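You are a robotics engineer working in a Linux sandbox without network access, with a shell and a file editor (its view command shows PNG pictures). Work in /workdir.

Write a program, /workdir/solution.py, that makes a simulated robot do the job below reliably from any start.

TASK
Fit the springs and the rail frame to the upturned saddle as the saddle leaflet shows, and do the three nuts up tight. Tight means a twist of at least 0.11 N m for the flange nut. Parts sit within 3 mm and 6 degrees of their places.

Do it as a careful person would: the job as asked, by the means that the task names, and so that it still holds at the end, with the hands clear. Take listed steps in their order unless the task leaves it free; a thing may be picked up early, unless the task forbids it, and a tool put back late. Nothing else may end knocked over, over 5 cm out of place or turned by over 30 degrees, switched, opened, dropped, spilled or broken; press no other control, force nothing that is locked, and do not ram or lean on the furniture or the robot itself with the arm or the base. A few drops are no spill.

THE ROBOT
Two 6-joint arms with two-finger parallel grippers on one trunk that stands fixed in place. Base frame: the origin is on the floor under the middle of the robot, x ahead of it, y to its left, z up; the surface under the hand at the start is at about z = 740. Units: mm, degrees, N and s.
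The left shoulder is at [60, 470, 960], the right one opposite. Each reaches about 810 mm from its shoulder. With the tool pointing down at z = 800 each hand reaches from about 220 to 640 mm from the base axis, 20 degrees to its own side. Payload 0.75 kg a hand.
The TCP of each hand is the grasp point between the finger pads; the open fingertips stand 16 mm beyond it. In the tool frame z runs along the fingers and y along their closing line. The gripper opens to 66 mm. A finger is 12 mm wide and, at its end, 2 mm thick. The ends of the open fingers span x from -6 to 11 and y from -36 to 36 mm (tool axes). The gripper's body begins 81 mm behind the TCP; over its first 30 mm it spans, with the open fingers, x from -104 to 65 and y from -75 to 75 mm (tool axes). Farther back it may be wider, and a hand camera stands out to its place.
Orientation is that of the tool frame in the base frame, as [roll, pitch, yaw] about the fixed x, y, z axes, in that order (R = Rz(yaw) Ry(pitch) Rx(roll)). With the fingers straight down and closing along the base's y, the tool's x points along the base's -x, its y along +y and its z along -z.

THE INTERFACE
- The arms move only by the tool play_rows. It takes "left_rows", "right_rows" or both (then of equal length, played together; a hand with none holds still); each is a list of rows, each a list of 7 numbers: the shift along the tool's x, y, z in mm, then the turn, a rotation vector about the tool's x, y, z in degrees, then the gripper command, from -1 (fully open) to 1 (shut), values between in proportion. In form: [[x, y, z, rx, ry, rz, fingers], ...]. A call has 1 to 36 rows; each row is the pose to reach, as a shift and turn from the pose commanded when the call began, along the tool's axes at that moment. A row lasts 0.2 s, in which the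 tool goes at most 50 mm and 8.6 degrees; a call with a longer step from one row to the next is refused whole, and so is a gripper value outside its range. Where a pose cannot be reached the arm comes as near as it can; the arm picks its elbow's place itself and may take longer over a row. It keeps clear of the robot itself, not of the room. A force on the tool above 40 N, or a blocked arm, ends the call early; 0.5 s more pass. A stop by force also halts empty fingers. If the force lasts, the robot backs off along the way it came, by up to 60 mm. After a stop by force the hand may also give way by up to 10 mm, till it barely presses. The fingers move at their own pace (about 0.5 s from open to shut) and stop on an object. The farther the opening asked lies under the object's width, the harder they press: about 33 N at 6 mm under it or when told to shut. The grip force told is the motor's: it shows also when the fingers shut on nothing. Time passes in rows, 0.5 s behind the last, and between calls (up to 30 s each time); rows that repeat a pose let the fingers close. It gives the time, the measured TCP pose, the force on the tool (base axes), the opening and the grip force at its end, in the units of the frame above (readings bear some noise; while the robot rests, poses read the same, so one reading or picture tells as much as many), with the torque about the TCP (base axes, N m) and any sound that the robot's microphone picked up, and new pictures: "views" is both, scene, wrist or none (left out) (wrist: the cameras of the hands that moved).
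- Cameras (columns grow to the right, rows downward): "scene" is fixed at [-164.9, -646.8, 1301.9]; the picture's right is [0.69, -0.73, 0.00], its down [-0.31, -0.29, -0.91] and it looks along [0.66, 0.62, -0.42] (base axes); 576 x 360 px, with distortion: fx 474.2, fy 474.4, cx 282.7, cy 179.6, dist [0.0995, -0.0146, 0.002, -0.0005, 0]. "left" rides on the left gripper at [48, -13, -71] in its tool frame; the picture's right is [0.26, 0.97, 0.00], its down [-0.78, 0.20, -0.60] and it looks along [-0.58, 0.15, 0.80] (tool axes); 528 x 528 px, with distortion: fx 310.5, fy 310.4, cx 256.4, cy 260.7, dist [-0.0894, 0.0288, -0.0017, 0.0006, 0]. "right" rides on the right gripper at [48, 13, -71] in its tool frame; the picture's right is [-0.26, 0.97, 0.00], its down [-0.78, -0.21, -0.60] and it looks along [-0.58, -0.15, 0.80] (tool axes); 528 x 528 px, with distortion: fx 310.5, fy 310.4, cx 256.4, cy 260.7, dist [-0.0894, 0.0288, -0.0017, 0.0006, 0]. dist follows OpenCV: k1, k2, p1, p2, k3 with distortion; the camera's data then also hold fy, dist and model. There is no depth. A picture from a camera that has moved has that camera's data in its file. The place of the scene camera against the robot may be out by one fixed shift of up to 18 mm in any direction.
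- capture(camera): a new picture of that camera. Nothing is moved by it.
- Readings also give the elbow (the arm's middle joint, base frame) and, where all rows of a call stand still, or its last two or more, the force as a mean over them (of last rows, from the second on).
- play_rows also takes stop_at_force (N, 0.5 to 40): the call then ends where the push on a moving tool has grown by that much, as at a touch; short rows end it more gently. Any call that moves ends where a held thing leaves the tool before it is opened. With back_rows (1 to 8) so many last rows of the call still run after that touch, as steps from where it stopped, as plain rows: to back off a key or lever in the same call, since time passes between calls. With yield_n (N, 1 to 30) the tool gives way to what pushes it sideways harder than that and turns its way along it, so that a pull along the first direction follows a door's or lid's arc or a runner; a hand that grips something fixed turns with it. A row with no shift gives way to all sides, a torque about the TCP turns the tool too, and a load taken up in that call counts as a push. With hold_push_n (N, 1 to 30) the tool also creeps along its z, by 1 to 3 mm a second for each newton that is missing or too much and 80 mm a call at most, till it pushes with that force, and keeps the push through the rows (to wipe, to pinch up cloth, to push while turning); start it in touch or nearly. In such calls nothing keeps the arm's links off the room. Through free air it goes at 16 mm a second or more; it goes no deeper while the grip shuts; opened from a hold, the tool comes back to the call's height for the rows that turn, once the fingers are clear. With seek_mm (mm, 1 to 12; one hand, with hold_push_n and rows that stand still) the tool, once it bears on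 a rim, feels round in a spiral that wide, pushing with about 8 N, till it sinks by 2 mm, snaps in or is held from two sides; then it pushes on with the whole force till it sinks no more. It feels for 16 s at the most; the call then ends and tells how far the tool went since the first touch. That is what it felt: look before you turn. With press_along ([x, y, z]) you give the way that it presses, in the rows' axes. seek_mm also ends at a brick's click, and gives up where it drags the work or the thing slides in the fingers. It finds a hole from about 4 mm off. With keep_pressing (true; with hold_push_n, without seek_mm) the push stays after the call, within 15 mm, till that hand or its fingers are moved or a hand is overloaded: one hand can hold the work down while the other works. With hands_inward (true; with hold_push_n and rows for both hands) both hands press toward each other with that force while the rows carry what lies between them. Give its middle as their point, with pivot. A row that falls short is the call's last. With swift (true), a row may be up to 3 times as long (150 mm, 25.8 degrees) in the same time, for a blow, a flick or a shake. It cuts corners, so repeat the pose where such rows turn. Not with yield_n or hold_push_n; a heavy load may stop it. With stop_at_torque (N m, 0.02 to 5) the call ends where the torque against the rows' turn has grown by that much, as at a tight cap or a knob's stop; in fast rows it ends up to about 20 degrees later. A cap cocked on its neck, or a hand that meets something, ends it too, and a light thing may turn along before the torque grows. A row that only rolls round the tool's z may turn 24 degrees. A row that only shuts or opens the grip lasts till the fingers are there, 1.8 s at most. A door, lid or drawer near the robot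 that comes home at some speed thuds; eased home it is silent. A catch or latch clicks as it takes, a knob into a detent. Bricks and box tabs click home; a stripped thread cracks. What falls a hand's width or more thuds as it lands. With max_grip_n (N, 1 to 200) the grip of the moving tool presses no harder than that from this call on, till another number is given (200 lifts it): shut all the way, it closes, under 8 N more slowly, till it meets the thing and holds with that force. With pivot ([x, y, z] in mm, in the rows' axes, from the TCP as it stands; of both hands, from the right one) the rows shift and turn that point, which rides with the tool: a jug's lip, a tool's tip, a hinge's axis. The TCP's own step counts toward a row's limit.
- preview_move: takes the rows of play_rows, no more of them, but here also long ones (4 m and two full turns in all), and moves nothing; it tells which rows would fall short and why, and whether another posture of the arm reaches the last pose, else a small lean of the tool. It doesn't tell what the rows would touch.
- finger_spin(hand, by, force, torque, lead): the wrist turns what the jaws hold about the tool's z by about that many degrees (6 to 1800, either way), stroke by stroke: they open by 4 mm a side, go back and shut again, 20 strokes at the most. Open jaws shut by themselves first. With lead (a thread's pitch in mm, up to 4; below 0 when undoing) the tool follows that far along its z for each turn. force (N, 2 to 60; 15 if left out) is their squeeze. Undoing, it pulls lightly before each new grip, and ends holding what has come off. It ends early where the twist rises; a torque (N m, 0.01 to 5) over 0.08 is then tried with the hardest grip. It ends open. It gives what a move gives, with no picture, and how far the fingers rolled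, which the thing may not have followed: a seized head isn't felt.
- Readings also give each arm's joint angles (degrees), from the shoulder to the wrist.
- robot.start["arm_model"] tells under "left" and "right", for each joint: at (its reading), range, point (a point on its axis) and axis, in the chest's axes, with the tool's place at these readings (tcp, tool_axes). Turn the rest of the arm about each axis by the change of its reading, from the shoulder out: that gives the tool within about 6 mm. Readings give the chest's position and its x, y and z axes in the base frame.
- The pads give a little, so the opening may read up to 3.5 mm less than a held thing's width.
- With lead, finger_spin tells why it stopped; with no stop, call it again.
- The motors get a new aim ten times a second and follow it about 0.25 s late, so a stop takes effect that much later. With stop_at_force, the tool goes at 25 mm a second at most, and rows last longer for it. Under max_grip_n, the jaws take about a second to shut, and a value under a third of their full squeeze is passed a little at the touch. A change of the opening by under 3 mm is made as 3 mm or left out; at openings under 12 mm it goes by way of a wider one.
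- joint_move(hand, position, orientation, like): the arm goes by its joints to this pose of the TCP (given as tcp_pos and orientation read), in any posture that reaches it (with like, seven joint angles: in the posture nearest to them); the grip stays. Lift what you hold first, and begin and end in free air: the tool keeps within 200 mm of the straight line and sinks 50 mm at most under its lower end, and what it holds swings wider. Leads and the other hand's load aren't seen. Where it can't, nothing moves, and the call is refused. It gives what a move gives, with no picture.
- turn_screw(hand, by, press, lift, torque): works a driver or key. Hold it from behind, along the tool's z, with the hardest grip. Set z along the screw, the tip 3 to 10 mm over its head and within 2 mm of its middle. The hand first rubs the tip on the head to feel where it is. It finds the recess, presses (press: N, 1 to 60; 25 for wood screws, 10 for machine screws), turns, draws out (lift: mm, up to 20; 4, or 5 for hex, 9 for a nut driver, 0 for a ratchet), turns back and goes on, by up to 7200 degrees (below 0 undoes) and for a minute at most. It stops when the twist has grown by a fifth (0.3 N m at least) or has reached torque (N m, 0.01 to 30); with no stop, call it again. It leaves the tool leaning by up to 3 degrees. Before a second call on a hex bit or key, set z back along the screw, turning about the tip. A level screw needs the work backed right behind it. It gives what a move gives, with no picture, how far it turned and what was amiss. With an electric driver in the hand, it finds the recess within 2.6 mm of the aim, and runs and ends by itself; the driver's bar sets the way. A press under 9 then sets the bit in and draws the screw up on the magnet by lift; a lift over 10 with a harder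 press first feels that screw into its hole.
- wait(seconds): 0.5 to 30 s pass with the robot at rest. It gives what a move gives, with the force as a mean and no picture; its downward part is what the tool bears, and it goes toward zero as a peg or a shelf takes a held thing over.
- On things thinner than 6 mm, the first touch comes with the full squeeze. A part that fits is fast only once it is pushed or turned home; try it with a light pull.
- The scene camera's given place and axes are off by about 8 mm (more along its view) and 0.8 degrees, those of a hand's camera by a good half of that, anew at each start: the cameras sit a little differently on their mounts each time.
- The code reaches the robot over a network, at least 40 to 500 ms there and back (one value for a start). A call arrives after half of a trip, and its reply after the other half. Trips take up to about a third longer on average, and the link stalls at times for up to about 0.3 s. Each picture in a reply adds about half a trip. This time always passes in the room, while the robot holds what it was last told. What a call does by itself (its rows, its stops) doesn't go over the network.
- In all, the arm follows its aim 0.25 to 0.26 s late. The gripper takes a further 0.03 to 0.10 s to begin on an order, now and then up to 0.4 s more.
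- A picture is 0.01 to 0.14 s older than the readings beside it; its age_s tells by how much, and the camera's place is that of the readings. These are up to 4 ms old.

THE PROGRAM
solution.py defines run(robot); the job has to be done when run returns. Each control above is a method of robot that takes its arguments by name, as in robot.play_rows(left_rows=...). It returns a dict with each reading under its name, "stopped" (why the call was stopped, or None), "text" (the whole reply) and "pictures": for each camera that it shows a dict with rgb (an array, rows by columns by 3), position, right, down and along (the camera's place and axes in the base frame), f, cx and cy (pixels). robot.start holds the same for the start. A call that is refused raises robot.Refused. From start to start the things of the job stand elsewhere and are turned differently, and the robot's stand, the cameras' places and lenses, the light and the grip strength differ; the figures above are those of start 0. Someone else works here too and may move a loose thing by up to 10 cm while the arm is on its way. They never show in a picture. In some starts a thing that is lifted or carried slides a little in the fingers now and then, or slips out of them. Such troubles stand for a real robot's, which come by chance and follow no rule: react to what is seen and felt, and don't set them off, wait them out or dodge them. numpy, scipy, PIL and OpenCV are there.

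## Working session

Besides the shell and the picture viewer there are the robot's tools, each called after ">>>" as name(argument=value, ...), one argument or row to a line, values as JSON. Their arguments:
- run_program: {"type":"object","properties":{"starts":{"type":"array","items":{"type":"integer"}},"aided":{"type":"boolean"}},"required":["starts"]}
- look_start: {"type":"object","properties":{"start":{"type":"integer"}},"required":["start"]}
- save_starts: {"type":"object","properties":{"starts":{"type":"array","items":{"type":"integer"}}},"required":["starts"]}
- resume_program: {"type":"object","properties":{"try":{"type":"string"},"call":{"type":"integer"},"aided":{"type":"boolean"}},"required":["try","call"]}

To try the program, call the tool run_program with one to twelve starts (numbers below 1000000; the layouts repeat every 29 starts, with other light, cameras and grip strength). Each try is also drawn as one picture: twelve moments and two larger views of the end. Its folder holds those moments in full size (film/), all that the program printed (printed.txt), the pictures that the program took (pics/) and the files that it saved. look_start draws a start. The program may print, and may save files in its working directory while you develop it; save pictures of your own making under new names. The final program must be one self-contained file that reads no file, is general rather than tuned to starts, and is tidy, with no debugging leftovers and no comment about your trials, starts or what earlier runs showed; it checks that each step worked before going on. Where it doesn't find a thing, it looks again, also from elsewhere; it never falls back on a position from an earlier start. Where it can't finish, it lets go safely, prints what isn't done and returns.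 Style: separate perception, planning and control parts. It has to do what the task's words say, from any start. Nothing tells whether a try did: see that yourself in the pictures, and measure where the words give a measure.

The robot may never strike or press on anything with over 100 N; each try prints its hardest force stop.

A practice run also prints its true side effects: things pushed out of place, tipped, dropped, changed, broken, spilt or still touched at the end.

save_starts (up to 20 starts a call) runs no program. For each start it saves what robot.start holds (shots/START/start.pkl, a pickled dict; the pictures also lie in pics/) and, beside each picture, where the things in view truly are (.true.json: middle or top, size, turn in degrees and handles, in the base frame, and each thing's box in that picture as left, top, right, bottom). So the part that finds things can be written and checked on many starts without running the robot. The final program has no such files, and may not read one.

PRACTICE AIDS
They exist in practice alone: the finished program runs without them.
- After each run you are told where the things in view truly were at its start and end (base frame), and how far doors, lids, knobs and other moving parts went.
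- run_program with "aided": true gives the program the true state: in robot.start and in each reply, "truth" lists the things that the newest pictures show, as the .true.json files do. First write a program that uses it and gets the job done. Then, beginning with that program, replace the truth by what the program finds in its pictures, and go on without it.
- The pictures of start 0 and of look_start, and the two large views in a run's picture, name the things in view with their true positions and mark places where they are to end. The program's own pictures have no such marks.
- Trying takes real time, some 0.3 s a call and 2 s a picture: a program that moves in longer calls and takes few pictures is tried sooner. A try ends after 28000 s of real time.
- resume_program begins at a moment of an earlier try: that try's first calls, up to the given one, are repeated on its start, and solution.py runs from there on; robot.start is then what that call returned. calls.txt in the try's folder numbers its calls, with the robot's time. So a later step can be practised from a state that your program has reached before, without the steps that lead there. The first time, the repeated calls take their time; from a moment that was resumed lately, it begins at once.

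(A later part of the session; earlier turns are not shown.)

```bash
cd /workdir && cat src/40_kit.py src/60_scene.py
```

```text
# ======================================================================================
# The kit. Places are in the board's frame: its origin is the middle of its top, y runs
# from the saddle's nose to its rear
# ======================================================================================

TABLE_Z, BOARD_THICKNESS = 740.0, 9.0
BOARD_HALF = np.array([150.0, 370.0])
TABLE_CORNER = np.array([-205.0, 430.0])
STAND_FRONT, STAND_TOP = 175.0, 825.0       # of the robot's own stand, in the base frame
SADDLE_ON_BOARD = flat_pose(-25, 4, 0)
STUD_TIPS = np.array([(-60, 76, 112.2), (60, 76, 112.2), (0, -94.1, 82.0)])     # in the saddle's frame
HOLLOW_FLOOR, PLATE_TOP = 19.6, 23.2
PLATE = mirrored([(0, 67.9), (60.1, 49.9), (82, 55.8), (86.1, 82), (66, 104), (0, 113.9)])
RIM = [(0, -126.5), (11, -123.5), (18.2, -115), (21, -102), (22.4, -81), (25.2, -59), (31.2, -35.4), (43.1, -10),
       (57, 7.3), (78.4, 28.4), (92, 48), (97.2, 66.5), (94.1, 88), (80, 107.8), (59.6, 118.8), (34.3, 124.9),
       (0, 127.3)]
FRAME_ON_POSTS = flat_pose(-40, -241, 35.5)
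FRAME_EYES = np.array([(-60, 76, 0), (60, 76, 0), (0, -94.1, -26.6)])
TUBE = np.array([0, -7.1, 25.1])
FRAME_LYING = pose((0, 0, 14.5), turn(9.5 * X_AXIS))
LEAN = 14.5     # of a large spring that stands with one side on the board and the other on the table
NUT_FLATS, NUT_LEAD = 13.0, 1.25
NUT_SLIDES, NUT_SEATS = 7.3, 15.4       # how far below a stud's tip a nut meets the thread, and its seat


def saddle_body():
    solids = [Skirt(RIM, 28.1, 2.5), Prism(PLATE, 21.2, PLATE_TOP, IRON),
              Prism(box(-15, 15, -114.1, -72.2), 21.5, 22.7, IRON), Disc(0, -94.1, 7, 23, 30, STEEL, edges=())]
    solids += [Disc(x, y, 2.65, 24.2, 24.7, BRASS) for x, y in mirrored([(0, 103.8), (28, 99.8), (10, -110.1)])]
    solids += [Disc(x, y, 4, 30, z - 18, STEEL, edges=()) for x, y, z in STUD_TIPS]
    solids += [Disc(x, y, 4, z - 18, z, STEEL, rounding=0.8, edges=("top", "flank")) for x, y, z in STUD_TIPS]
    return Body(solids, SADDLE_ON_BOARD)


def board_body():
    x, y = BOARD_HALF
    solids = [Prism(box(-x, x, -y, y), -BOARD_THICKNESS, 0, LIGHT, edges=("top",), step=5)]
    solids += [Disc(x - 25, y + 5, 7.3, 0, 24.5, LIGHT, rounding=1.0, edges=("top",))
               for x, y in mirrored([(108.5, 57), (61.8, 130), (38.6, -59.3), (0, -139.8)])]
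    solids += [Disc(x, y, 8, 0, z, DARK, edges=("flank",)) for x, y, z in carry(FRAME_ON_POSTS, FRAME_EYES)]
    return Body(solids, np.eye(4))


def surroundings():
    """Points and radii of what is not drawn: the low seats of the parts, the leaflet and what lies beyond it."""
    def patch(xs, ys, z, radius):
        return [(x, y, z, radius) for x in xs for y in ys]

    seats = patch((-95, -20), (190, 330), 6, 11) + patch((56, 63, 70, 77, 84), (253, 317), 6, 4)
    seats += patch((75,), (-177, -239, -301), 6, 7)
    leaflet = [(176 + 0.53 * z, y, z - 9, 10) for z in range(0, 300, 12) for y in range(-490, -59, 14)]
    beyond = patch(range(200, 300, 14), range(-40, 410, 14), 45, 10) + patch(range(90, 300, 14), range(-560, -499, 14), 30, 10)
    return np.array(seats + leaflet + beyond, float)


def floor_map():
    """The height of the table, the board and the saddle's inside, mm by mm."""
    heights = np.full(2 * FLOOR_HALF, -200.0)
    x, y = BOARD_HALF
    for corners, z in ((box(TABLE_CORNER[0] - 8, FLOOR_HALF[0], -FLOOR_HALF[1], TABLE_CORNER[1] + 8), -BOARD_THICKNESS),
                       (box(-x, x, -y, y), 0.0), (mirrored(RIM) + SADDLE_ON_BOARD[:2, 3], HOLLOW_FLOOR),
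                       (PLATE + SADDLE_ON_BOARD[:2, 3], PLATE_TOP)):
        cv2.fillPoly(heights, [np.rint(corners + FLOOR_HALF).astype(np.int32)[:, ::-1]], z)
    return heights


FLOOR_HALF = np.array([450, 750])
FLOOR = floor_map()


def floor_height(points):
    cells = np.clip(np.rint(points[..., :2] + FLOOR_HALF).astype(int), 0, 2 * FLOOR_HALF - 1)
    return FLOOR[cells[..., 0], cells[..., 1]]


def on_floor(point):
    return np.r_[point[:2], max(floor_height(point), -BOARD_THICKNESS)]


def frame_solids():
    bends = np.array([(56.5, 63.6, 1.2), (46.4, 47.3, 2.8), (21.1, 23.7, 2.7), (21.1, -36.4, 2.2),
                      (9.6, -67.4, -23.8), (3.5, -87.7, -22.6)])
    solids = [Rod(a * (side, 1, 1), b * (side, 1, 1), 3.0, IRON) for side in (-1, 1) for a, b in zip(bends, bends[1:])]
    solids += [Disc(x, y, radius, z, z + 3, IRON, bore=5.5, rounding=0.5, edges=("rim", "bore"))
               for (x, y, z), radius in zip(FRAME_EYES, (11.1, 11.1, 13.1))]
    solids += [Prism(box(x, x + 10.5, -18.7, 4.1), -2, 12.4, STEEL, rounding=1.0) for x in (-24.2, 13.7)]
    return solids + [Disc(0, TUBE[1], 14.4, -4, TUBE[2], STEEL, bore=11.3, rounding=0.4, edges=("top",))]


def hexagon(flats):
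    return circle(6)[:, :2] * flats / np.sqrt(3)


def ring_probes(radius, heights, count=10):
    return np.concatenate([circle(count) * radius + z * Z_AXIS for z in heights])


class Kind:
    """A sort of part. Its own frame has z up, as it is fitted.

    period: the yaw after which it looks the same (0: round); evidence: the picture layer that shows it;
    inside and outside: points where that layer should and should not show something.
    """

    def __init__(self, name, solids, period, evidence, inside, outside, least_score=0.45, least_share=0.5):
        self.name, self.solids, self.period = name, solids, period
        self.least_score, self.least_share = least_score, least_share
        self.evidence, self.inside, self.outside = evidence, np.array(inside, float), np.array(outside, float)
        points, radii = Body(solids, np.eye(4)).surface()
        self.height = float(np.max(points[:, 2] + radii))
        self.radius = float(np.max(np.linalg.norm(points[:, :2], axis=1) + radii))


def cup_kind(name, spigot_up):
    flange, spigot = (0, 3) if spigot_up else (6, 0)
    solids = [Disc(0, 0, 21, flange, flange + 3, IRON, bore=4.5),
              Disc(0, 0, 12.8, spigot, spigot + 6, IRON, bore=4.5),
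              Ring(0, 0, 21, flange, flange + 3, CREASE, side=1), Ring(0, 0, 4.5, 0, 9, HOLE, side=-1, step=1.0)]
    solids += [Ring(0, 0, 12.7, 0, 9, CREASE, side=1)] if spigot_up else []
    return Kind(name, solids, 0, "plain grey", np.r_[ring_probes(17, [4]), ring_probes(10, [6], 5)], ring_probes(27, [4]))


def spring_kind(name, radius, height):
    """Its outline is a little inside its true size, because the chrome mirrors the wood at its edges."""
    levels = np.linspace(4, height - 2, 4)
    solids = [Disc(0, 0, radius - 0.4, 1.7, height + 0.2, COIL, bore=radius - 4.5, rounding=2.0, edges=("rim", "flank")),
              Ring(0, 0, radius - 2.5, 1, height - 1, WIRE)]
    kind = Kind(name, solids, 0, "coil", ring_probes(radius - 3, levels, 8), ring_probes(radius + 7, levels, 8), 0.25, 0.3)
    kind.radius, kind.height = radius, height
    return kind


def brace_kind():
    solids = [Disc(x, 0, 10.8, 0, 4, STEEL, bore=5.0, rounding=0.4, edges=("top",)) for x in (-60, 60)]
    solids.append(Prism(box(-53, 53, -8, 8), 0, 4, STEEL, rounding=0.4, edges=("top",)))
    line = np.linspace(-50, 50, 9)
    return Kind("cross brace", solids, 180, "plain grey",
                [(x, y, 4) for x in line for y in (-4, 4)] + [(x, y, 4) for x in (-61, 61) for y in (-8, 8)],
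                [(x, y, 3) for x in line for y in (-14, 14)] + [(x, y, 3) for x in (-77, 77) for y in (-3, 0, 3)])


def frame_kind():
    solids = frame_solids()
    rails = np.concatenate([solid.line[2::5] for solid in solids if isinstance(solid, Rod)])
    eyes = np.concatenate([eye + circle(4) * 8.5 for eye in FRAME_EYES])
    beside = np.r_[rails + 10 * X_AXIS, rails - 10 * X_AXIS]
    beside = beside[np.linalg.norm(beside[:, None, :2] - np.r_[rails, [TUBE]][:, :2], axis=2).min(1) > 8]
    return Kind("rail frame", solids, 360, "grey", np.r_[rails, eyes, [(-19, -7, 12), (19, -7, 12)]], beside, 0.15)


LOWER_CUP, UPPER_CUP = cup_kind("lower spring cup", True), cup_kind("upper spring cup", False)
LARGE_SPRING, NOSE_SPRING = spring_kind("large spring", 19.8, 60), spring_kind("nose spring", 11.8, 40.5)
FRAME, BRACE = frame_kind(), brace_kind()
NUT = Kind("flange nut", [Disc(0, 0, 9, 0, 2, BRASS, bore=4, step=1.0),
                          Prism(hexagon(NUT_FLATS), 2, 11, BRASS, rounding=0.3, step=1.0)],
           60, "brass", ring_probes(5, [3, 9], 6), ring_probes(15, [6]))


EYES = {BRACE: [(-60, 0, 0), (60, 0, 0)],        # with how much later than the others each meets its stud
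        FRAME: np.c_[FRAME_EYES[:, :2], FRAME_EYES[:, 2] + STUD_TIPS[0, 2] - STUD_TIPS[:, 2]]}
SEATS = {LOWER_CUP: [(-95, 190, 8), (-20, 190, 8)], UPPER_CUP: [(-95, 330, 4), (-20, 330, 4)], BRACE: [(70, 285, 9)],
         NUT: [(75, -177, 8), (75, -239, 8), (75, -301, 8)], FRAME: [tuple(FRAME_ON_POSTS[:3, 3])]}


def support_height(kind, point):
    """The height at which a part of that kind rests there: on its seat, the board or the table."""
    seats = [z for x, y, z in SEATS.get(kind, ()) if length(point[:2] - (x, y)) < 5]
    return seats[0] if seats else float(floor_height(point))


def tilted(kind, middle, tilt, yaw):
    """The pose of a part with its middle at a point, tilted about a level axis that has that yaw."""
    return flat_pose(*middle, yaw) @ pose(rotation=turn(tilt * X_AXIS)) @ pose(-kind.height / 2 * Z_AXIS)


class Part(Body):
    STANDING_SPRING_SHARE = 0.43    # of its outline; a spring on its side can pass for a standing one up to this

    def __init__(self, kind, where):
        super().__init__(kind.solids, where)
        self.kind, self.place = kind, None      # place: its pose in the saddle's frame, once it is fitted

    @property
    def middle(self):
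        return carry(self.pose, self.kind.height / 2 * Z_AXIS)

    @property
    def top(self):
        return carry(self.pose, self.kind.height * Z_AXIS)

    @property
    def lying(self):
        return abs(self.pose[2, 2]) < 0.7

    @property
    def upright(self):
        """Whether it lies the right way up; a spring always does."""
        return self.pose[2, 2] > 0.7 or not self.sharp

    @property
    def least_share(self):
        """Of its outline that has to be seen; less where iron lies on iron."""
        if not self.sharp and not self.lying:
            return self.STANDING_SPRING_SHARE
        return self.kind.least_share - 0.1 * (self.solids[0].look == IRON and floor_height(self.middle) == PLATE_TOP)

    @property
    def seated(self):
        """Whether it lies as the kit was laid out."""
        return self.pose[2, 2] > 0.99 and any(length(self.pose[:3, 3] - seat) < 5 for seat in SEATS.get(self.kind, ()))

    def like_poses(self):
        """The poses that it may be taken to have: a spring is the same end for end."""
        flipped = self.pose @ pose((0, 0, self.kind.height), turn(180 * Y_AXIS))
        return [self.pose, flipped] if self.lying and not self.sharp else [self.pose]


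class Step:
    """A part and its place in the saddle's frame.

    gates: the heights over that place at which it has to pass over something, the highest first;
    drop: the height at which it is let go.
    """

    def __init__(self, kind, stud, z, collar=None, drop=0.0):
        x, y, tip = STUD_TIPS[stud]
        self.kind, self.drop, self.tried = kind, drop, False
        self.place = pose({FRAME: (0, 0, z), BRACE: (0, y, z)}.get(kind, (x, y, z)))
        self.gates = [tip - z] + ([collar] if collar else [])
        self.name = kind.name if kind.period > 60 else f"{kind.name} on the {('near', 'far', 'nose')[stud]} stud"


def leaflet_steps():
    """The parts in the order in which the leaflet puts them on."""
    rear = (1, 0)
    return ([Step(LOWER_CUP, stud, PLATE_TOP, drop=4.8) for stud in rear]
            + [Step(LARGE_SPRING, stud, 26.3, collar=6.0) for stud in rear]
            + [Step(UPPER_CUP, stud, 80.2) for stud in rear]
            + [Step(NOSE_SPRING, 2, 22.7, collar=7.3), Step(FRAME, 0, 89.2), Step(BRACE, 0, 92.2)]
            + [Step(NUT, stud, STUD_TIPS[stud, 2] - NUT_SLIDES) for stud in (*rear, 2)])


# ======================================================================================
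# The hand, in the tool's frame
# ======================================================================================

FULL_OPENING = 66.0
FINGERTIP = np.array([4.7, 0.0, 15.7])      # midway between the ends of the two fingers
MOUNTS = {"left": pose((48.2, -12.8, -71), turn((-31.16, -23.98, 72.43))),
          "right": pose((48.2, 12.8, -71), turn((-25.68, -33.36, 100.79)))}
FINGER_CORNERS = [np.array(corners, float) for corners in (      # y counts from the finger's tip outward
    [(10.2, 0.2, 15.7), (-0.8, 0.1, 15.6), (10, 3, 15.7), (-0.8, 3, 15.6),
     (-26, 7, -53), (22, 5.5, -42), (20.5, 26, -40), (-24, 28, -53)],
    [(x, y, z) for y in (5.5, 23.5)
     for x, z in ((22, -40), (27.5, -44), (29.5, -49), (28, -55), (21, -59), (21, -70), (-26, -70), (-26, -53))])]
FINGER_HULLS = [Hull(corners) for corners in FINGER_CORNERS]
FINGER_RIDGES = np.array([[(9.1, 0.23, 15.72), (0.3, 0.13, 15.6)], [(-1.2, 0.24, 14.4), (-19.8, 5.39, -37.2)],
                          [(9.6, 3.75, 12.6), (16.4, 17.67, -20.5)]])


class Hand:
    """The gripper's body as convex pieces. Its camera stands to one side, `sign` along y."""

    BLOCKS = (((-26, 26), (-75, 75), (-79, -100)), ((-28, 20), (-23, 23), (-100, -140)),
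              ((-36, 36), (-36, 36), (-140, -220)), ((-105, -30), (-27, 27), (-90, -138)))

    def __init__(self, sign):
        camera = list(itertools.product((46, 65), (6, 23), (-69, -88))) + [(22, 9, -86), (22, 2, -86), (22, 5, -94)]
        self.pieces = [np.array(list(itertools.product(*spans)), float) for spans in self.BLOCKS]
        self.pieces.append(np.array(camera, float) * (1, sign, 1))
        self.hulls = [Hull(corners) for corners in self.pieces]
        self.corners = np.concatenate(self.pieces)


HANDS = {"left": Hand(-1), "right": Hand(1)}


def finger_frames(opening):
    """Maps from the tool's frame to each finger's."""
    return [(np.array([1, side, 1]), np.array([0, opening / 2, 0])) for side in (1, -1)]


def free_of_fingers(picture, mount, opening):
    """Where the picture is not covered by the fingers."""
    columns, rows = picture.size // 4
    grid = np.stack(np.meshgrid(np.arange(columns), np.arange(rows)), -1).reshape(-1, 2) * 4 + 1.5
    rays = picture.rays(grid) @ picture.pose[:3, :3] @ mount[:3, :3].T
    hidden = np.zeros(len(rays), bool)
    for mirror, shift in finger_frames(opening):
        for hull in FINGER_HULLS:
            hidden |= hull.hides(mount[:3, 3] * mirror - shift, rays * mirror, 0.6)
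    mask = cv2.resize(hidden.reshape(rows, columns).astype(np.uint8), tuple(picture.size), interpolation=cv2.INTER_NEAREST)
    return cv2.dilate(mask, np.ones((9, 9))) == 0


def finger_edges(picture, mount, opening):
    picture = copy.copy(picture)
    picture.pose, outlines = mount, []
    for mirror, shift in finger_frames(opening):
        ridges = (FINGER_RIDGES + shift) * mirror
< truncated lines 301-449 >
...     fit = Fit(sight, [start, self.saddle.pose], block_diag(spread, self.SLIDES @ np.linalg.cholesky(self.saddle_doubt)))
        picture.pose = start
        return fit

    def follow_saddle(self, fit):
        self.saddle.pose = fit.poses[1]
        for part in self.fitted:
            part.pose = self.saddle.pose @ part.place
        self.saddle_doubt = self.SLIDES.T @ fit.covariance[6:, 6:] @ self.SLIDES + np.diag([0.15, 0.15, 0.06]) ** 2

    def add_fitted(self, part, place):
        """A nut keeps the yaw that it was seen to have."""
        yaw = bearing((inverse(self.saddle.pose) @ part.pose)[:3, 0]) if part.kind is NUT else 0.0
        part.place = place @ flat_pose(0, 0, 0, yaw)
        part.pose = self.saddle.pose @ part.place
        self.fitted.append(part)

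    def saddle_touched(self):
        self.saddle_doubt = self.saddle_doubt + np.diag([1.2, 1.2, 0.6]) ** 2

    def refit(self, part, pictures, shift=2.0, rise=1.0, tilt=1.0, yaw=4.0):
        """The part's pose from pictures, near where it is thought to be."""
        spread = np.diag([shift, shift, rise, tilt, tilt, yaw if part.kind.period else 0.0])
        if part.lying:
            spread[5, 5] = yaw
        middle = carry(part.pose, (0, 0, part.kind.height / 2)) - part.pose[:3, 3]
        spread[:3] += np.radians(np.cross(middle, spread[3:].T)).T
        return fit_body(part, pictures, self.bodies(but=part), spread)

    def pin_down(self, part, pictures, doubt):
        """As refit, but a part that rests in one of the usual ways is put just so: a picture tells depth poorly."""
        if part.lying and not part.sharp:
            return find_lying_spring(part, pictures)
        best = free = self.refit(part, pictures, doubt, doubt / 2, doubt / 2 + 0.5, doubt)
        shift, best_share = 1.5 if part.sharp else 3.0, 0.0
        spread = self.SLIDES * (shift, shift, 3.0 if part.kind.period else 0.0)
        for where in resting_poses(Part(part.kind, free.pose), pictures[0].eye):
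            rise, tilt = abs(where[2, 3] - free.pose[2, 3]), angle_between(where[:3, 2], free.pose[:3, 2])
            needed = 0.6 if not part.sharp else 0.8 if rise < 4 and tilt < 7 else 0.92
            if rise < 15 and tilt < (17 if part.sharp else 28):
                fit = fit_body(part.at(where), pictures, self.bodies(but=part), spread)
                if fit.share > max(best_share, needed * free.share):
                    best, best_share = fit, fit.share
        return best

    def find_on_saddle(self, part, pictures):
        """The pose of a part near where it ought to be on the saddle; None if the pictures do not show it there."""
        kind = part.kind
        if kind is LOWER_CUP:
            return part.pose if shows_rings(part, pictures[0], self.saddle) else None
        fit = self.refit(part, pictures, *((1.5, 3.0, 3.0, 20.0 if kind is NUT else 1.0) if part.sharp else (3.0, 5.0, 4.0)))
        if (fit.share + filling(Part(kind, fit.pose), pictures)) / 2 < 1.2 * kind.least_share:
            return None
        miss = Part(kind, fit.pose).middle - part.middle
        centred_by_collar = not part.sharp and abs(miss[2]) < 3 and length(miss[:2]) < 7
        return part.pose if centred_by_collar else fit.pose

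    def discover(self, kind, pictures, wanted):
        """Adds to the loose parts those of a kind that the pictures show plainly. Gives guesses at more."""
        sighted = self._sight_parts(kind, pictures, Map(pictures, self.LOW, self.HIGH), wanted, False)
        plain = [part for part, share in sighted
                 if share > kind.least_share + (0.05 if part.sharp else 0.25) and (part.seated or not part.sharp)]
        self._add_loose(plain, wanted)
        return [part for part, _ in sighted if not self.overlaps(part)]

    def discover_near(self, kind, pictures, wanted, spot, reach):
        """Adds to the loose parts those of a kind that close pictures show round a spot, however they have fallen."""
        sighted = self._sight_parts(kind, pictures, Map(pictures, spot[:2] - reach, spot[:2] + reach), wanted, True)
        self._add_loose([part for part, share in sighted if share > part.least_share], wanted)

    def _add_loose(self, parts, wanted):
        limit = len(self.loose) + wanted
        for part in parts:
            if len(self.loose) < limit and not self.overlaps(part):
                self.loose.append(part)

    def _sight_parts(self, kind, pictures, seen, wanted, fallen):
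        """Parts that would explain the map, the likeliest first, each with the share of its outline that is seen."""
        found = []
        for *clue, least_score in clues(kind, fallen):
            guesses = [(score, Part(kind, where)) for score, where in seen.peaks(*clue, wanted + 6, kind.radius / 2 + 8)]
            guesses = [(score, part) for score, part in guesses if score > least_score and not self.overlaps(part)]
            for score, part in guesses[:wanted + (3 if kind.evidence == "coil" or fallen else 1)]:
                views = best_views(part, pictures)
                if views:
                    part, share = self._make_out(part, views, fallen)
                    found.append((share + (0.5 if part.sharp else 0.1) * score, part, share))
        return [(part, share) for _, part, share in sorted(found, key=lambda entry: -entry[0])]

    def _make_out(self, part, views, fallen):
        """The part that a rough guess turns out to be, and the share of its outline that is seen."""
        def best_from(starts):
            doubts = (2.5, 0.8 if fallen else 4.0, 5.0, 20.0) if part.kind is NUT else (4.0, 4.0, 5.0, 5.0)
            fits = [self.refit(Part(part.kind, where), views, *doubts) for where in starts]
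            least_count = 0.7 * max(fit.count for fit in fits) + 1
            return max(fits, key=lambda fit: fit.support / max(fit.count, least_count)).pose

        if not part.lying:
            part.pose = best_from(fallen_poses(part) if fallen else [part.pose])
        if part.kind is LOWER_CUP and not shows_spigot(part, views):
            part = Part(UPPER_CUP, part.pose @ pose(-5 * Z_AXIS))
            part.pose = best_from([part.pose])
        fit = self.pin_down(part, views, 3.0)
        part.pose, share = fit.pose, fit.share * (fit.count >= 25)
        return part, min(share, Part.STANDING_SPRING_SHARE + 0.02) if part.lying and not part.sharp else share

    def overlaps(self, part):
        """Whether something known stands where the part would be."""
        core = carry(part.pose, part.kind.inside)
        studs = carry(self.saddle.pose, STUD_TIPS)
        posts = np.array([solid.centre for solid in self.board.solids if isinstance(solid, Disc)])
        if part.kind is not FRAME and np.linalg.norm((np.r_[studs, posts] - core.mean(0))[:, :2], axis=1).min() < 11:
            return True
        if part.kind.period <= 60 and np.mean(core[:, 2] < floor_height(part.middle) - 2) >= 0.25:
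            return True
        for other in self.loose + self.fitted:
            gaps = np.linalg.norm((core[:, None] - carry(other.pose, other.kind.inside))[..., :2], axis=2).min(1)
            middle = length((core.mean(0) - carry(other.pose, other.kind.inside).mean(0))[:2])
            if np.mean(gaps < 6) > 0.5 or (other.kind.period == 0 and middle < other.kind.radius):
                return True
        return False


def filling(part, pictures):
    """How much of the part's body looks like its metal."""
    values = []
    for picture in pictures:
        pixels = picture.project(carry(part.pose, part.kind.inside))
        values += list(picture.sample(evidence_layer(picture, part.kind.evidence), pixels[None])[0, picture.shows(pixels)])
    return float(np.mean(values)) if len(values) > 4 else 0.0


def shows_spigot(cup, pictures):
    """Whether a cup has the ring of a spigot on its upper side; the other side is quite plain."""
    spokes = circle(32)[:, None] * np.arange(8.5, 18.1, 0.5)[:, None] + 7 * Z_AXIS
    marks = [0.0]
    for picture in pictures:
        pixels = picture.project(carry(cup.pose, spokes))
        values = cv2.blur(np.log(picture.sample(picture.bright, pixels)), (1, 3))[picture.shows(pixels).all(1)]
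        plain = np.linspace(values[:, :3].mean(1), values[:, -3:].mean(1), values.shape[1]).T
        marks += list(np.abs(values - plain).max(1))
    return np.median(marks) > 0.055


def find_lying_spring(spring, pictures):
    """A spring on its side mirrors the table at its flanks, so it is found by the band of lights along its back."""
    kind = spring.kind
    middle, axis = carry(spring.pose, kind.height / 2 * Z_AXIS), unit(spring.pose[:3, 2] * (1, 1, 0))
    grid = np.array(list(itertools.product(np.linspace(-1, 1, 31), np.linspace(-1, 1, 15))))
    band, share, count = np.all(np.abs(grid) < (0.75, 0.45), 1), 0.0, 0
    layers = [evidence_layer(picture, "coil", int(np.clip(2100 / length(picture.eye - middle), 7, 21))) for picture in pictures]
    for _ in range(5):
        middle[2] = floor_height(middle) + kind.radius
        offsets = grid * (kind.height / 2 + 6, kind.radius + 3) @ np.array([axis, np.cross(Z_AXIS, axis)])
        shown, weights = np.zeros((2, len(grid)))
        for picture, layer in zip(pictures, layers):
            pixels = picture.project(middle + offsets + 0.3 * kind.radius * Z_AXIS)
            shown += picture.shows(pixels)
            weights += picture.shows(pixels) * picture.sample(layer, pixels[None])[0]
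        weights /= np.maximum(shown, 1)
        share, count = 0.6 * weights[band].sum() / max(np.count_nonzero(shown[band]), 1), np.count_nonzero(shown)
        if np.mean(shown[band] > 0) < 0.97 or share < 0.1:
            break
        middle += np.average(offsets, 0, weights)
        longest = np.linalg.eigh(np.cov(offsets.T, aweights=weights))[1][:, -1]
        axis = longest * np.sign(longest @ axis)
    rotation = turn(swing(spring.pose[:3, 2], axis)) @ spring.pose[:3, :3]
    return Sighting(pose(middle - axis * kind.height / 2, rotation), share, count)


def shows_rings(cup, picture, saddle):
    """Whether the faint rims of a lower cup stand out on the plate, which is of the same iron."""
    contrasts = []
    for radius, z in ((21.0, 3.0), (12.8, 9.0)):
        spokes = carry(cup.pose, circle(48)[:, None] * (radius + np.linspace(-3.75, 3.75, 31))[:, None] + z * Z_AXIS)
        pixels, sights = picture.project(spokes), spokes[:, 15] - picture.eye
        hidden = [struck < np.linalg.norm(sights, axis=1) - 12 for _, struck in saddle.strikes(picture.eye, unit(sights))]
        clear = picture.shows(pixels).all(1) & ~np.any(hidden, 0)
        values = np.log(picture.sample(picture.bright, pixels))
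        slopes = np.abs(cv2.blur(values[:, 2:] - values[:, :-2], (1, 3)))[clear]
        contrasts.append(np.median(slopes[:, 10:19].max(1) / (np.median(slopes, 1) + 0.002)) if clear.sum() > 10 else 0.0)
    return np.mean(contrasts) > max(1.7, 330 / length(picture.eye - cup.pose[:3, 3]))


def sits(where, place):
    """Whether a part is at its place, as far as a picture can tell."""
    miss = twist_between(where, place)
    return length(miss[:2]) < 3.5 and abs(miss[2]) < 3.5 and angle_between(where[:3, 2], place[:3, 2]) < 6


def resting_poses(part, eye):
    """Poses of rest that look like the part's own from the eye: square on a support, or leaning off the board's edge."""
    kind = part.kind
    mark = kind.height * (0.5 if part.sharp else 1.0) * Z_AXIS      # the point of it that is seen best
    sight, upright = carry(part.pose, mark) - eye, turn(swing(part.pose[:3, 2], Z_AXIS)) @ part.pose[:3, :3]

    def on_sight(rotation, z):
        """The flatter the line of sight, the less a change of height is put down to a slide along it."""
        place, way = eye + sight - rotation @ mark, unit(sight)
        place += (z - place[2]) * way[2] / (way[2] ** 2 + 0.25 ** 2) * way
        return pose((*place[:2], z), rotation)

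    def overhang(where):
        return np.r_[where[:2, 3] - np.clip(where[:2, 3], -BOARD_HALF, BOARD_HALF), 0]

    floors = set() if kind is FRAME else {-BOARD_THICKNESS, 0.0, HOLLOW_FLOOR, PLATE_TOP}
    for z in {z for _, _, z in SEATS.get(kind, ())} | floors:
        where = on_sight(upright, z)
        if support_height(kind, where[:3, 3]) == z and (z >= 0 or length(overhang(where)) > kind.radius - 3):
            yield where
    if kind is LARGE_SPRING:
        away = unit(overhang(on_sight(upright, -6)))
        where = on_sight(turn(LEAN * np.cross(Z_AXIS, away)) @ upright, kind.radius * np.sin(np.radians(LEAN)) - BOARD_THICKNESS)
        if 5 < length(overhang(where)) < kind.radius + 3:
            yield where


def clues(kind, fallen):
    """What to look for in a map: a layer, probes inside and outside the part, its poses over the origin, a least score."""
    levels = (0, 7, 15, 23, 31) if fallen else (0, 7)
    if kind is FRAME:
        rests = [FRAME_LYING] + [pose(z * Z_AXIS) for z in (24, 36) if fallen]
        groups = [[flat_pose(0, 0, 0, yaw) @ rest for yaw in range(0, 360, 3) for rest in rests],
                  [pose(FRAME_ON_POSTS[2, 3] * Z_AXIS)]]
    elif kind.evidence == "coil":
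        on_side = pose((-kind.height / 2, 0, kind.radius - 3), turn(90 * Y_AXIS))
        groups = [[pose(z * Z_AXIS) for z in (0, -BOARD_THICKNESS, PLATE_TOP)[:2 + fallen]],
                  [flat_pose(0, 0, z, yaw) @ on_side for yaw in range(0, 180, 15) for z in (0, PLATE_TOP)[:1 + fallen]]]
    else:
        groups = [[flat_pose(0, 0, z, yaw) for yaw in (range(0, 180, 4) if kind is BRACE else [0]) for z in levels]]
    found = [(kind.evidence, kind.inside, kind.outside, group, kind.least_score - 0.07 * fallen) for group in groups]
    if kind is LOWER_CUP and fallen:        # on the plate, which is of the same iron, only its bore and rim show
        rims, faces = (np.r_[ring_probes(inner, [9], 12), ring_probes(outer, [3], 12)] for inner, outer in ((4.5, 21), (8.5, 17)))
        found.append(("edge", rims, faces, [pose(z * Z_AXIS) for z in (PLATE_TOP, PLATE_TOP + 6)], 0.15))
    return found


def fallen_poses(part):
    """How a fallen part that seems to stand there may lie: a nut also on its head or side, any other part aslant."""
    if part.kind is not NUT:
        return [part.pose] + [turned_about(part.pose, part.middle, 20 * axis) for axis in circle(6)]
    ground = np.r_[part.middle[:2], support_height(NUT, part.middle)]
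    return [tilted(NUT, ground + z * Z_AXIS, tilt, yaw)
            for tilt, z, period in ((0, 6.0, 60), (180, 5.5, 60), (98, 8.0, 360)) for yaw in range(0, period, 30)]


def best_views(part, pictures, count=3):
    """The pictures that show the most of a part, and largest."""
    points = carry(part.pose, part.kind.inside)
    shares = [np.mean(picture.shows(picture.project(points))) for picture in pictures]
    worth = [share ** 2 / length(picture.eye - points.mean(0)) for share, picture in zip(shares, pictures)]
    return [pictures[k] for k in np.argsort(worth)[::-1][:count] if shares[k] > 0.45]
```

```bash
cd /workdir && sed -n 298,330p src/40_kit.py; sed -n 1,125p src/60_scene.py
```

```text
    picture.pose, outlines = mount, []
    for mirror, shift in finger_frames(opening):
        ridges = (FINGER_RIDGES + shift) * mirror
        for start, end in ridges:
            line = along(start, end, 1.2)
            outlines.append(grazing(line, unit(end - start), line - ridges.mean((0, 1)), picture.eye, 0))
    points, normals = (np.concatenate(column) for column in zip(*outlines))
    keep = picture.framed(picture.project(points))
    return Edges(picture, points[keep], normals[keep], np.full(keep.sum(), IRON))


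def fit_mount(side, views):
    """The camera's pose in the tool's frame, from pictures of the open fingers (with their openings).

    The fingers have creases that pass for their outline, but only the outline has the light scene beyond it.
    """
    def sight(mount):
        outlines = [finger_edges(picture, mount, opening) for picture, opening in views]
        return [(edges, -edges.slopes(mount[:3, 3])) for edges in outlines]

    def contrast(mount):
        return np.mean([edges.brightness(3) - edges.brightness(-3) for edges, _ in sight(mount)])

    spread = np.diag([3, 3, 3, 0.3, 0.3, 0.3])
    return max((Fit(sight, [MOUNTS[side] @ pose(depth * Z_AXIS)], spread).pose for depth in range(-18, 19, 6)), key=contrast)


# ======================================================================================
# Perception: finding the saddle and the parts, and keeping track of them
# ======================================================================================

Sighting = namedtuple("Sighting", "pose share count")


def evidence_layer(picture, name, gap=7):
    """From 0 to 1, how much each pixel looks like grey metal, brass, an edge, or coils up to `gap` pixels apart."""
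    if (name, gap) not in picture.evidence:
        if name == "brass":
            layer = np.minimum((picture.warm - picture.wood - 0.08) / 0.2, (picture.yellow - 0.06) / 0.12)
        elif name == "grey":
            layer = (picture.wood - picture.warm - 0.06) / 0.14
        elif name == "edge":
            slopes = np.hypot(*np.gradient(np.log(picture.bright)))
            layer = cv2.GaussianBlur(np.minimum(slopes / 0.05, 1), (0, 0), 1.2)
        else:
            warmth, pattern = picture.coil_layers(gap)
            busy = np.clip((cv2.blur(pattern, (5, 5)) - 0.08) / 0.12, 0, 1)
            grey = np.clip((picture.wood - warmth - 0.06) / 0.14, 0, 1)
            layer = grey * (busy if name == "coil" else 1 - 0.6 * busy)
        picture.evidence[name, gap] = np.clip(layer, 0, 1).astype(np.float32)
    return picture.evidence[name, gap]


class Map:
    """What some pictures show over a rectangle of the board's plane, level by level."""

    CELL, LEVEL, MARGIN = 2.0, 3.0, 56

    def __init__(self, pictures, low, high):
        self.pictures, self.low, self.levels = pictures, np.asarray(low, float), {}
        self.shape = np.ceil(np.subtract(high, low) / self.CELL).astype(int)
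        cells = np.stack(np.meshgrid(*(np.arange(-self.MARGIN, n + self.MARGIN) for n in self.shape), indexing="ij"), -1)
        self.grid = self.low + self.CELL * cells

    def level(self, name, z):
        key = name, round(z / self.LEVEL)
        if key not in self.levels:
            points = np.dstack([self.grid, np.full(self.grid.shape[:2], key[1] * self.LEVEL)])
            total, weight = np.zeros((2, *points.shape[:2]), np.float32)
            for picture in self.pictures:
                pixels = picture.project(points)
                nearness = picture.shows(pixels) * (200 / np.linalg.norm(points - picture.eye, axis=-1)) ** 2
                total += nearness * picture.sample(evidence_layer(picture, name), pixels)
                weight += nearness
            self.levels[key] = total / np.maximum(weight, 1e-6), (weight > 0).astype(np.float32)
        return self.levels[key]

    def _mean(self, name, probes):
        total, seen = np.zeros((2, *self.shape), np.float32)
        for x, y, z in probes:
            i, j = np.clip(np.rint(np.array([x, y]) / self.CELL).astype(int) + self.MARGIN, 0, 2 * self.MARGIN)
            values, shown = self.level(name, z)
            total += values[i:i + self.shape[0], j:j + self.shape[1]]
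            seen += shown[i:i + self.shape[0], j:j + self.shape[1]]
        return total / np.maximum(seen, 0.75 * len(probes))

    def peaks(self, name, inside, outside, attitudes, count, apart):
        """The best poses, with their scores, among the attitudes shifted anywhere in the rectangle."""
        scores = np.array([self._mean(name, carry(attitude, inside)) - self._mean(name, carry(attitude, outside))
                           for attitude in attitudes])
        which, best = scores.argmax(0), scores.max(0)
        places = self.grid[self.MARGIN:-self.MARGIN, self.MARGIN:-self.MARGIN]
        found = []
        for _ in range(count):
            cell = np.unravel_index(best.argmax(), best.shape)
            found.append((float(best[cell]), shifted(attitudes[which[cell]], np.r_[places[cell], 0])))
            best[np.linalg.norm(places - places[cell], axis=-1) < apart] = -1
        return found


def saddle_guesses(picture):
    """Poses of the saddle that would explain a picture whose own pose is as the motors read it."""
    plate = Prism(PLATE, 0, 0, IRON)
    grid = np.array([(x, y, PLATE_TOP) for x in range(-72, 73, 12) for y in range(62, 110, 9)], float)
    core = np.all([plate.covers(grid + shift) for shift in circle(6) * 4], 0)
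    nose = [(x, y, PLATE_TOP) for x in (-11, 11) for y in (-104, -92, -79)]
    leather = [(x, y, PLATE_TOP) for x, y in mirrored([(0, 57), (20, 51), (40, 45), (60, 40), (0, 30), (0, 0), (0, -30),
                                                       (0, -60), (30, 120), (60, 115), (85, 98), (96, 70), (25, -90)])]
    picture.wood = float(np.median(picture.warm[picture.free]))
    seen = Map([picture], picture.eye[:2] - (120, 380), picture.eye[:2] + (380, 380))
    attitudes = [flat_pose(0, 0, TABLE_Z + BOARD_THICKNESS, yaw) for yaw in np.arange(-30, 31, 3)]
    return seen.peaks("grey", np.r_[grid[core], nose], np.array(leather), attitudes, 6, 14)


class Scene:
    """What is known of the board, the saddle and the parts."""

    LOW, HIGH = -BOARD_HALF - (75, 60), BOARD_HALF + (45, 60)
    SLIDES = np.eye(6)[:, [0, 1, 5]]
    BARE_WOOD = np.array([(x, y, 0) for x in range(-140, 141, 14) for y in range(-360, 361, 14)
                          if abs(y) > 140 or abs(x + 25) > 65 + 0.5 * max(y + 20, 0)], float)

    def __init__(self):
        self.board, self.saddle = board_body(), saddle_body()
        self.loose, self.fitted = [], []
        self.shunned = []       # pairs of an arm and a pose of its tool at which a move has failed
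        self.surroundings, self.saddle_doubt = surroundings(), np.diag([0.5, 0.5, 0.2]) ** 2

    def bodies(self, but=None):
        return [body for body in [self.board, self.saddle] + self.loose + self.fitted if body is not but]

    def obstacles(self, but=None):
        """Balls (x, y, z, radius) that cover everything standing on the table."""
        return np.concatenate([self.surroundings] + [np.c_[body.surface()] for body in self.bodies(but)])

    def judge_wood(self, picture, otherwise):
        pixels = picture.project(self.BARE_WOOD)
        pixels = pixels[picture.shows(pixels)]
        picture.wood = float(np.median(picture.sample(picture.warm, pixels[None]))) if len(pixels) > 25 else otherwise

    def locate_camera(self, picture, spread, held=lambda camera: []):
        """Fits the camera's pose and, with it, where the saddle has slid to between its pegs."""
        def sight(camera, saddle):
            picture.pose = camera
            riding = [self.saddle.at(saddle)] + [part.at(saddle @ part.place) for part in self.fitted if part.sharp]
            lying = [body for body in [self.board] + self.loose if body.sharp]
            edges = clear_edges(picture, riding + lying, [body for body in self.bodies() if not body.sharp] + held(camera))
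            return [(edges, np.c_[-edges.slopes(picture.eye),
                                  edges.slopes(saddle[:3, 3]) * (edges.owners < len(riding))[:, None]])]

        start = picture.pose
        fit = Fit(sight, [start, self.saddle.pose], block_diag(spread, self.SLIDES @ np.linalg.cholesky(self.saddle_doubt)))
```

```bash
cd /workdir && cat src/90_job.py; cat dev/t_disc4.py
```

```text
# ======================================================================================
# The job
# ======================================================================================


class Job:
    PATIENCE = 8        # setbacks in one step
    OVERVIEWS = [(450, 40), (450, -80), (450, 160), (520, 0), (400, -40)]       # base frame
    SIGHTS = {"left": [(-120, 130), (70, 130), (70, 310), (-120, 330)],
              "right": [(-120, -60), (80, -40), (70, -240), (-100, -300)]}
    CLOSE_SIGHTS = [(x, y) for x, ys in ((-165, range(-360, 361, 144)), (-25, range(360, -361, -144)),
                                         (115, range(-360, 361, 144))) for y in ys]
    LOOKS = ((FRAME,), (LARGE_SPRING,), (LOWER_CUP, UPPER_CUP), (BRACE,), (NOSE_SPRING,), (NUT,))

    def __init__(self, robot):
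        self.scene = Scene()
        self.arms = [Arm(robot, side, self.scene) for side in ("left", "right")]
        self.steps, self.slack_nuts = leaflet_steps(), []
        self.handling, self.surveyed, self.trouble = None, False, None

    def undone(self):
        return ([f"the {step.name} is not fitted" for step in self.steps]
                + [f"the {step.name} is not tight" for step, _ in self.slack_nuts])

    def run(self):
        setbacks = 0
        while self.undone() and setbacks < self.PATIENCE:
            try:
                if setbacks:
                    self.recover()
                self.handling = None
                if self.steps:
                    self.fit_next(setbacks)
                else:
                    self.tighten_next(setbacks)
                setbacks = 0
            except (Setback, np.linalg.LinAlgError) as setback:
                print(f"Setback: {setback}.")
                setbacks, self.surveyed = setbacks + 1, False
                if self.handling:
                    arm, aimed = self.handling.arm, self.handling.aimed
                    self.scene.shunned.append((arm, aimed))
                    self.trouble = on_floor(arm.tip if arm.held else carry(aimed, FINGERTIP))
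        self.stand_clear()

    # ---- looking

    def orient(self, arm):
        """Finds the board from above, if the arm has lost it or not yet seen it."""
        if arm.oriented:
            return
        arm.errors = ArmErrors(arm.linkage, arm.mount, np.eye(4))
        known = [carry(inverse(other.errors.base), (-25, 20, 0))[:2] for other in self.arms if other.oriented]
        for index, (x, y) in enumerate(known + self.OVERVIEWS):
            tool = viewpoint(arm, np.array([x, y, TABLE_Z + 30]), 330, 20 * (index % 3))
            if tool is not None and not arm.oriented:
                arm.jump(tool)
                arm.look(place=False)
                arm.find_board()
        if not arm.oriented:
            raise Setback("the saddle cannot be found")

    def survey(self, effort, known=()):
        """Finds the loose parts anew; looks closer, and from other sides, while one that is needed is missing."""
        pictures = []
        for arm in self.arms:
            self.make_room(arm)
            if not arm.oriented:
                self.orient(arm)
                pictures.append(arm.see())
            pictures += self.view(arm, [(x, y, 10) for x, y in self.SIGHTS[arm.side]], 300, 0)
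        trouble = self.trouble if effort else None
        if trouble is not None:
            pictures += self.close_views(trouble)
        self.scene.loose = list(known)
        self.list_parts(pictures, trouble)
        for arm, sign in zip(self.arms, (1, -1)):
            if any(self.missing(kinds) > 0 for kinds in self.LOOKS):
                self.make_room(arm)
                sights = [(x, y, 10) for x, y in self.CLOSE_SIGHTS if sign * y > 0]
                pictures = pictures[-14:] + self.view(arm, sights, 230, (30, -30, 0)[effort % 3])
                self.list_parts(pictures, None)
        self.surveyed = True

    def list_parts(self, pictures, trouble):
        """Lists the needed parts that the pictures show plainly; for the rest, looks closely wherever they may be."""
        scene = self.scene
        leads = {kinds: scene.discover(kinds[0], pictures, self.missing(kinds)) for kinds in self.LOOKS if self.missing(kinds) > 0}
        for kinds, guesses in leads.items():
            for guess in guesses[:self.missing(kinds) + 1]:
                if self.missing(kinds) > 0 and not scene.overlaps(guess):
                    pictures = pictures + self.close_views(guess.middle)
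                    scene.discover_near(kinds[0], pictures, self.missing(kinds), guess.middle, 45)
            if self.missing(kinds) > 0 and trouble is not None:
                scene.discover_near(kinds[0], pictures, self.missing(kinds), trouble, 110)

    def close_views(self, point):
        """Pictures of a point from above and from two sides."""
        for arm in sorted(self.arms, key=lambda arm: length(arm.shoulder - point) + length(arm.tip - point) / 2):
            self.make_room(arm)
            self.orient(arm)
            pictures = [picture for turn_by, lean in ((-55, 15), (0, -5), (55, 15))
                        for picture in self.view(arm, [point], 190, turn_by, lean)]
            if pictures:
                return pictures
        return [arm.look()]

    def view(self, arm, points, distance, turn_by=0.0, lean=-5.0):
        tools = [viewpoint(arm, np.array(point, float), distance, turn_by, lean) for point in points]
        balls, arm.grip = self.scene.obstacles(), -1.0
        return [arm.travel(tool, 15, look=True) for tool in tools
                if tool is not None and clearance(arm.hand, tool, (FULL_OPENING,), balls) > 12]

    def inspect(self, part):
        """Looks closely, from several sides, for a part that may be on the saddle. Gives its pose, or None."""
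        where, top = None, part.top
        if not part.sharp:
            return self.scene.find_on_saddle(part, self.close_views(top))
        arms = sorted(self.arms, key=lambda arm: length(arm.tip - top))
        for arm, (distance, turn_by) in itertools.product(arms, ((165, 0), (185, 45))):
            self.make_room(arm)
            self.orient(arm)
            for picture in self.view(arm, [top], distance, turn_by):
                seen = self.scene.find_on_saddle(part, [picture])
                if seen is not None and sits(seen, part.pose):
                    return seen
                if seen is not None and seen[2, 3] > part.pose[2, 3] - 2:
                    where = seen
        return where

    def missing(self, kinds):
        return sum(step.kind in kinds for step in self.steps) - sum(part.kind in kinds for part in self.scene.loose)

    # ---- working

    def fit_next(self, effort):
        step, misplaced = self.steps[0], []
        if step.tried and effort:
            part = Part(step.kind, self.scene.saddle.pose @ step.place)
            part.pose = self.inspect(part)
            if self.accept(step, part):
                return
            misplaced = [] if part.pose is None else [part]
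        if not self.surveyed or not any(part.kind is step.kind for part in self.scene.loose):
            self.survey(effort, misplaced)
        part, picture = self.bring(step, misplaced or self.parts_for(step))
        part.pose = shifted(part.pose, (self.scene.saddle.pose @ step.place - part.pose)[:3, 3])
        part.pose = self.scene.find_on_saddle(part, [picture] + ([] if part.sharp else self.close_views(part.top)))
        if not self.accept(step, part):
            raise Setback(f"the {step.name} is not seen in its place")

    def parts_for(self, step):
        """The loose parts that will do for a step; if none lies the right way up, one is turned over."""
        kinds = next(kinds for kinds in self.LOOKS if step.kind in kinds)
        for _ in range(4):
            parts = [part for part in self.scene.loose if part.kind is step.kind and part.upright]
            spares = [part for part in self.scene.loose
                      if part.kind is step.kind or (part.kind in kinds and self.missing([part.kind]) < 0)]
            if parts:
                return parts
            move = plan_tipping(self.scene, self.arms, [part for part in spares if part.kind in TIPPING_GRIPS])
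            if move is None:
                break
            self.take(move).tip_out()
            spot = on_floor(move.goal[:3, 3])
            self.scene.discover_near(kinds[0], self.close_views(spot), 1, spot, 70)
        raise Setback(f"no {step.kind.name} is found that can be put the right way up")

    def bring(self, step, parts):
        """Puts one of the parts on the saddle, if need be by way of rests on the board. Gives it, and a picture of it."""
        for _ in range(4):
            place = raised(self.scene.saddle.pose @ step.place, step.drop)
            plan = plan_move(self.scene, self.arms, parts, place, step.gates[0] + 12)
            if plan is None:
                break
            move, direct = plan
            handling = self.take(move)
            if direct:
                return handling.part, handling.put_on(step)
            handling.set_down(move.goal)
        raise Setback(f"the {step.kind.name} cannot be brought to its place")

    def take(self, move):
        self.make_room(move.arm)
        self.handling = Handling(move)
        self.handling.take()
        return self.handling

    def accept(self, step, part):
        """Counts the step as done if the part was seen in its place, and tells whether it was."""
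        if part.pose is None or not sits(part.pose, self.scene.saddle.pose @ step.place):
            return False
        self.scene.add_fitted(part, step.place)
        self.steps.remove(step)
        if part.kind is NUT:
            self.slack_nuts.append((step, part))
        return True

    def tighten_next(self, effort):
        step, nut = self.slack_nuts[0]
        for arm in self.arms:
            if not arm.oriented:
                self.make_room(arm)
                self.orient(arm)
        if effort and self.inspect(nut) is None:
            self.scene.fitted.remove(nut)
            self.trouble = on_floor(nut.middle)
            self.steps.append(self.slack_nuts.pop(0)[0])
            raise Setback(f"the {step.name} is not there any more")
        strokes = Strokes(self.scene, self.arms, nut)
        if np.isinf(strokes.cost):
            raise Setback(f"the {step.name} cannot be reached")
        self.make_room(strokes.arm)
        Tightening(strokes, nut).run()
        self.slack_nuts.pop(0)

    # ---- keeping out of the way

    def park(self, arm):
        home = tool_at(np.array([300.0, 380.0 if arm.side == "left" else -380.0, 990.0]), 0)
        if length((arm.linkage.tool(arm.joints) - home)[:3, 3]) < 60:
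            return
        if arm.oriented:
            arm.travel(arm.errors.base @ home, 25)
        else:
            arm.jump(arm.errors.base @ home)

    def make_room(self, arm):
        for other in self.arms:
            if other is not arm:
                self.park(other)

    def recover(self):
        """Frees both hands and lifts them clear of the work."""
        for arm in self.arms:
            if arm.held and self.handling.gripped:
                arm.rise(max(125 - (arm.tool @ arm.hold)[2, 3], 5))
                self.orient(arm)
                self.set_aside(arm)
            elif arm.held or arm.grip > 0.9:
                arm.held = None
                arm.set_opening(min(arm.opening + 14, FULL_OPENING))
            if arm.lag.astray or arm.tip[2] < 135:
                arm.rise(max(135 - arm.tip[2], 10))

    def set_aside(self, arm):
        move = self.handling.move

        def cost(berth):
            return berth.leaving[self.arms.index(arm), move.family] + length((berth.where[:3, 3] - arm.tip)[:2]) / 150

        berths = [berth.examine(self.scene) for berth in sorted(rests(self.scene, move.source), key=cost)[:6]]
        self.handling.set_down(move.goal_at(min(berths + [move.source], key=cost)))

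    def stand_clear(self):
        for _ in range(3):
            try:
                self.recover()
                for arm in self.arms:
                    self.park(arm)
                return
            except (Setback, np.linalg.LinAlgError) as setback:
                print(f"Setback: {setback}.")


def run(robot):
    job = Job(robot)
    job.run()
    undone = job.undone()
    print("Not done: " + "; ".join(undone) + "." if undone else "The saddle is assembled and its three nuts are tight.")
from off import *
for r in sys.argv[1:]:
    L=getlog(r); k=int(r.split('_')[1]); sees=[e for e in L if e['kind']=='see']
    qs=[mkpic(e) for e in sees if not e['parts']][:10]; T=truth(k); out=[]; t0=time.time()
    S=mkscene(qs[-1].e)
    for kinds,n in zip(Job.LOOKS,(1,2,4,1,1,3)):
        a=len(S.loose); leads=S.discover(kinds[0],qs,n); got=S.loose[a:]
        def err(p):
            c=carry(p.pose,(0,-10,-1)) if p.kind is FRAME else p.middle
            nm,t,yaw,tilt=min(T,key=lambda t:length(t[1]-c)); e=length(c-t)
            return f'{e:.0f}'+('!' if (p.kind in (LOWER_CUP,UPPER_CUP) and (tilt>90)!=(p.kind is UPPER_CUP)) or kinds[0].name.split()[-1][:3] not in nm else '')
        out.append(kinds[0].name[:5]+' '+','.join(err(p) for p in got)+(' LEADS '+','.join(err(p) for p in leads[:n-len(got)+1]) if len(got)<n else ''))
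    print(r,len(qs),' | '.join(out),'%.0fs'%(time.time()-t0),flush=True)
```

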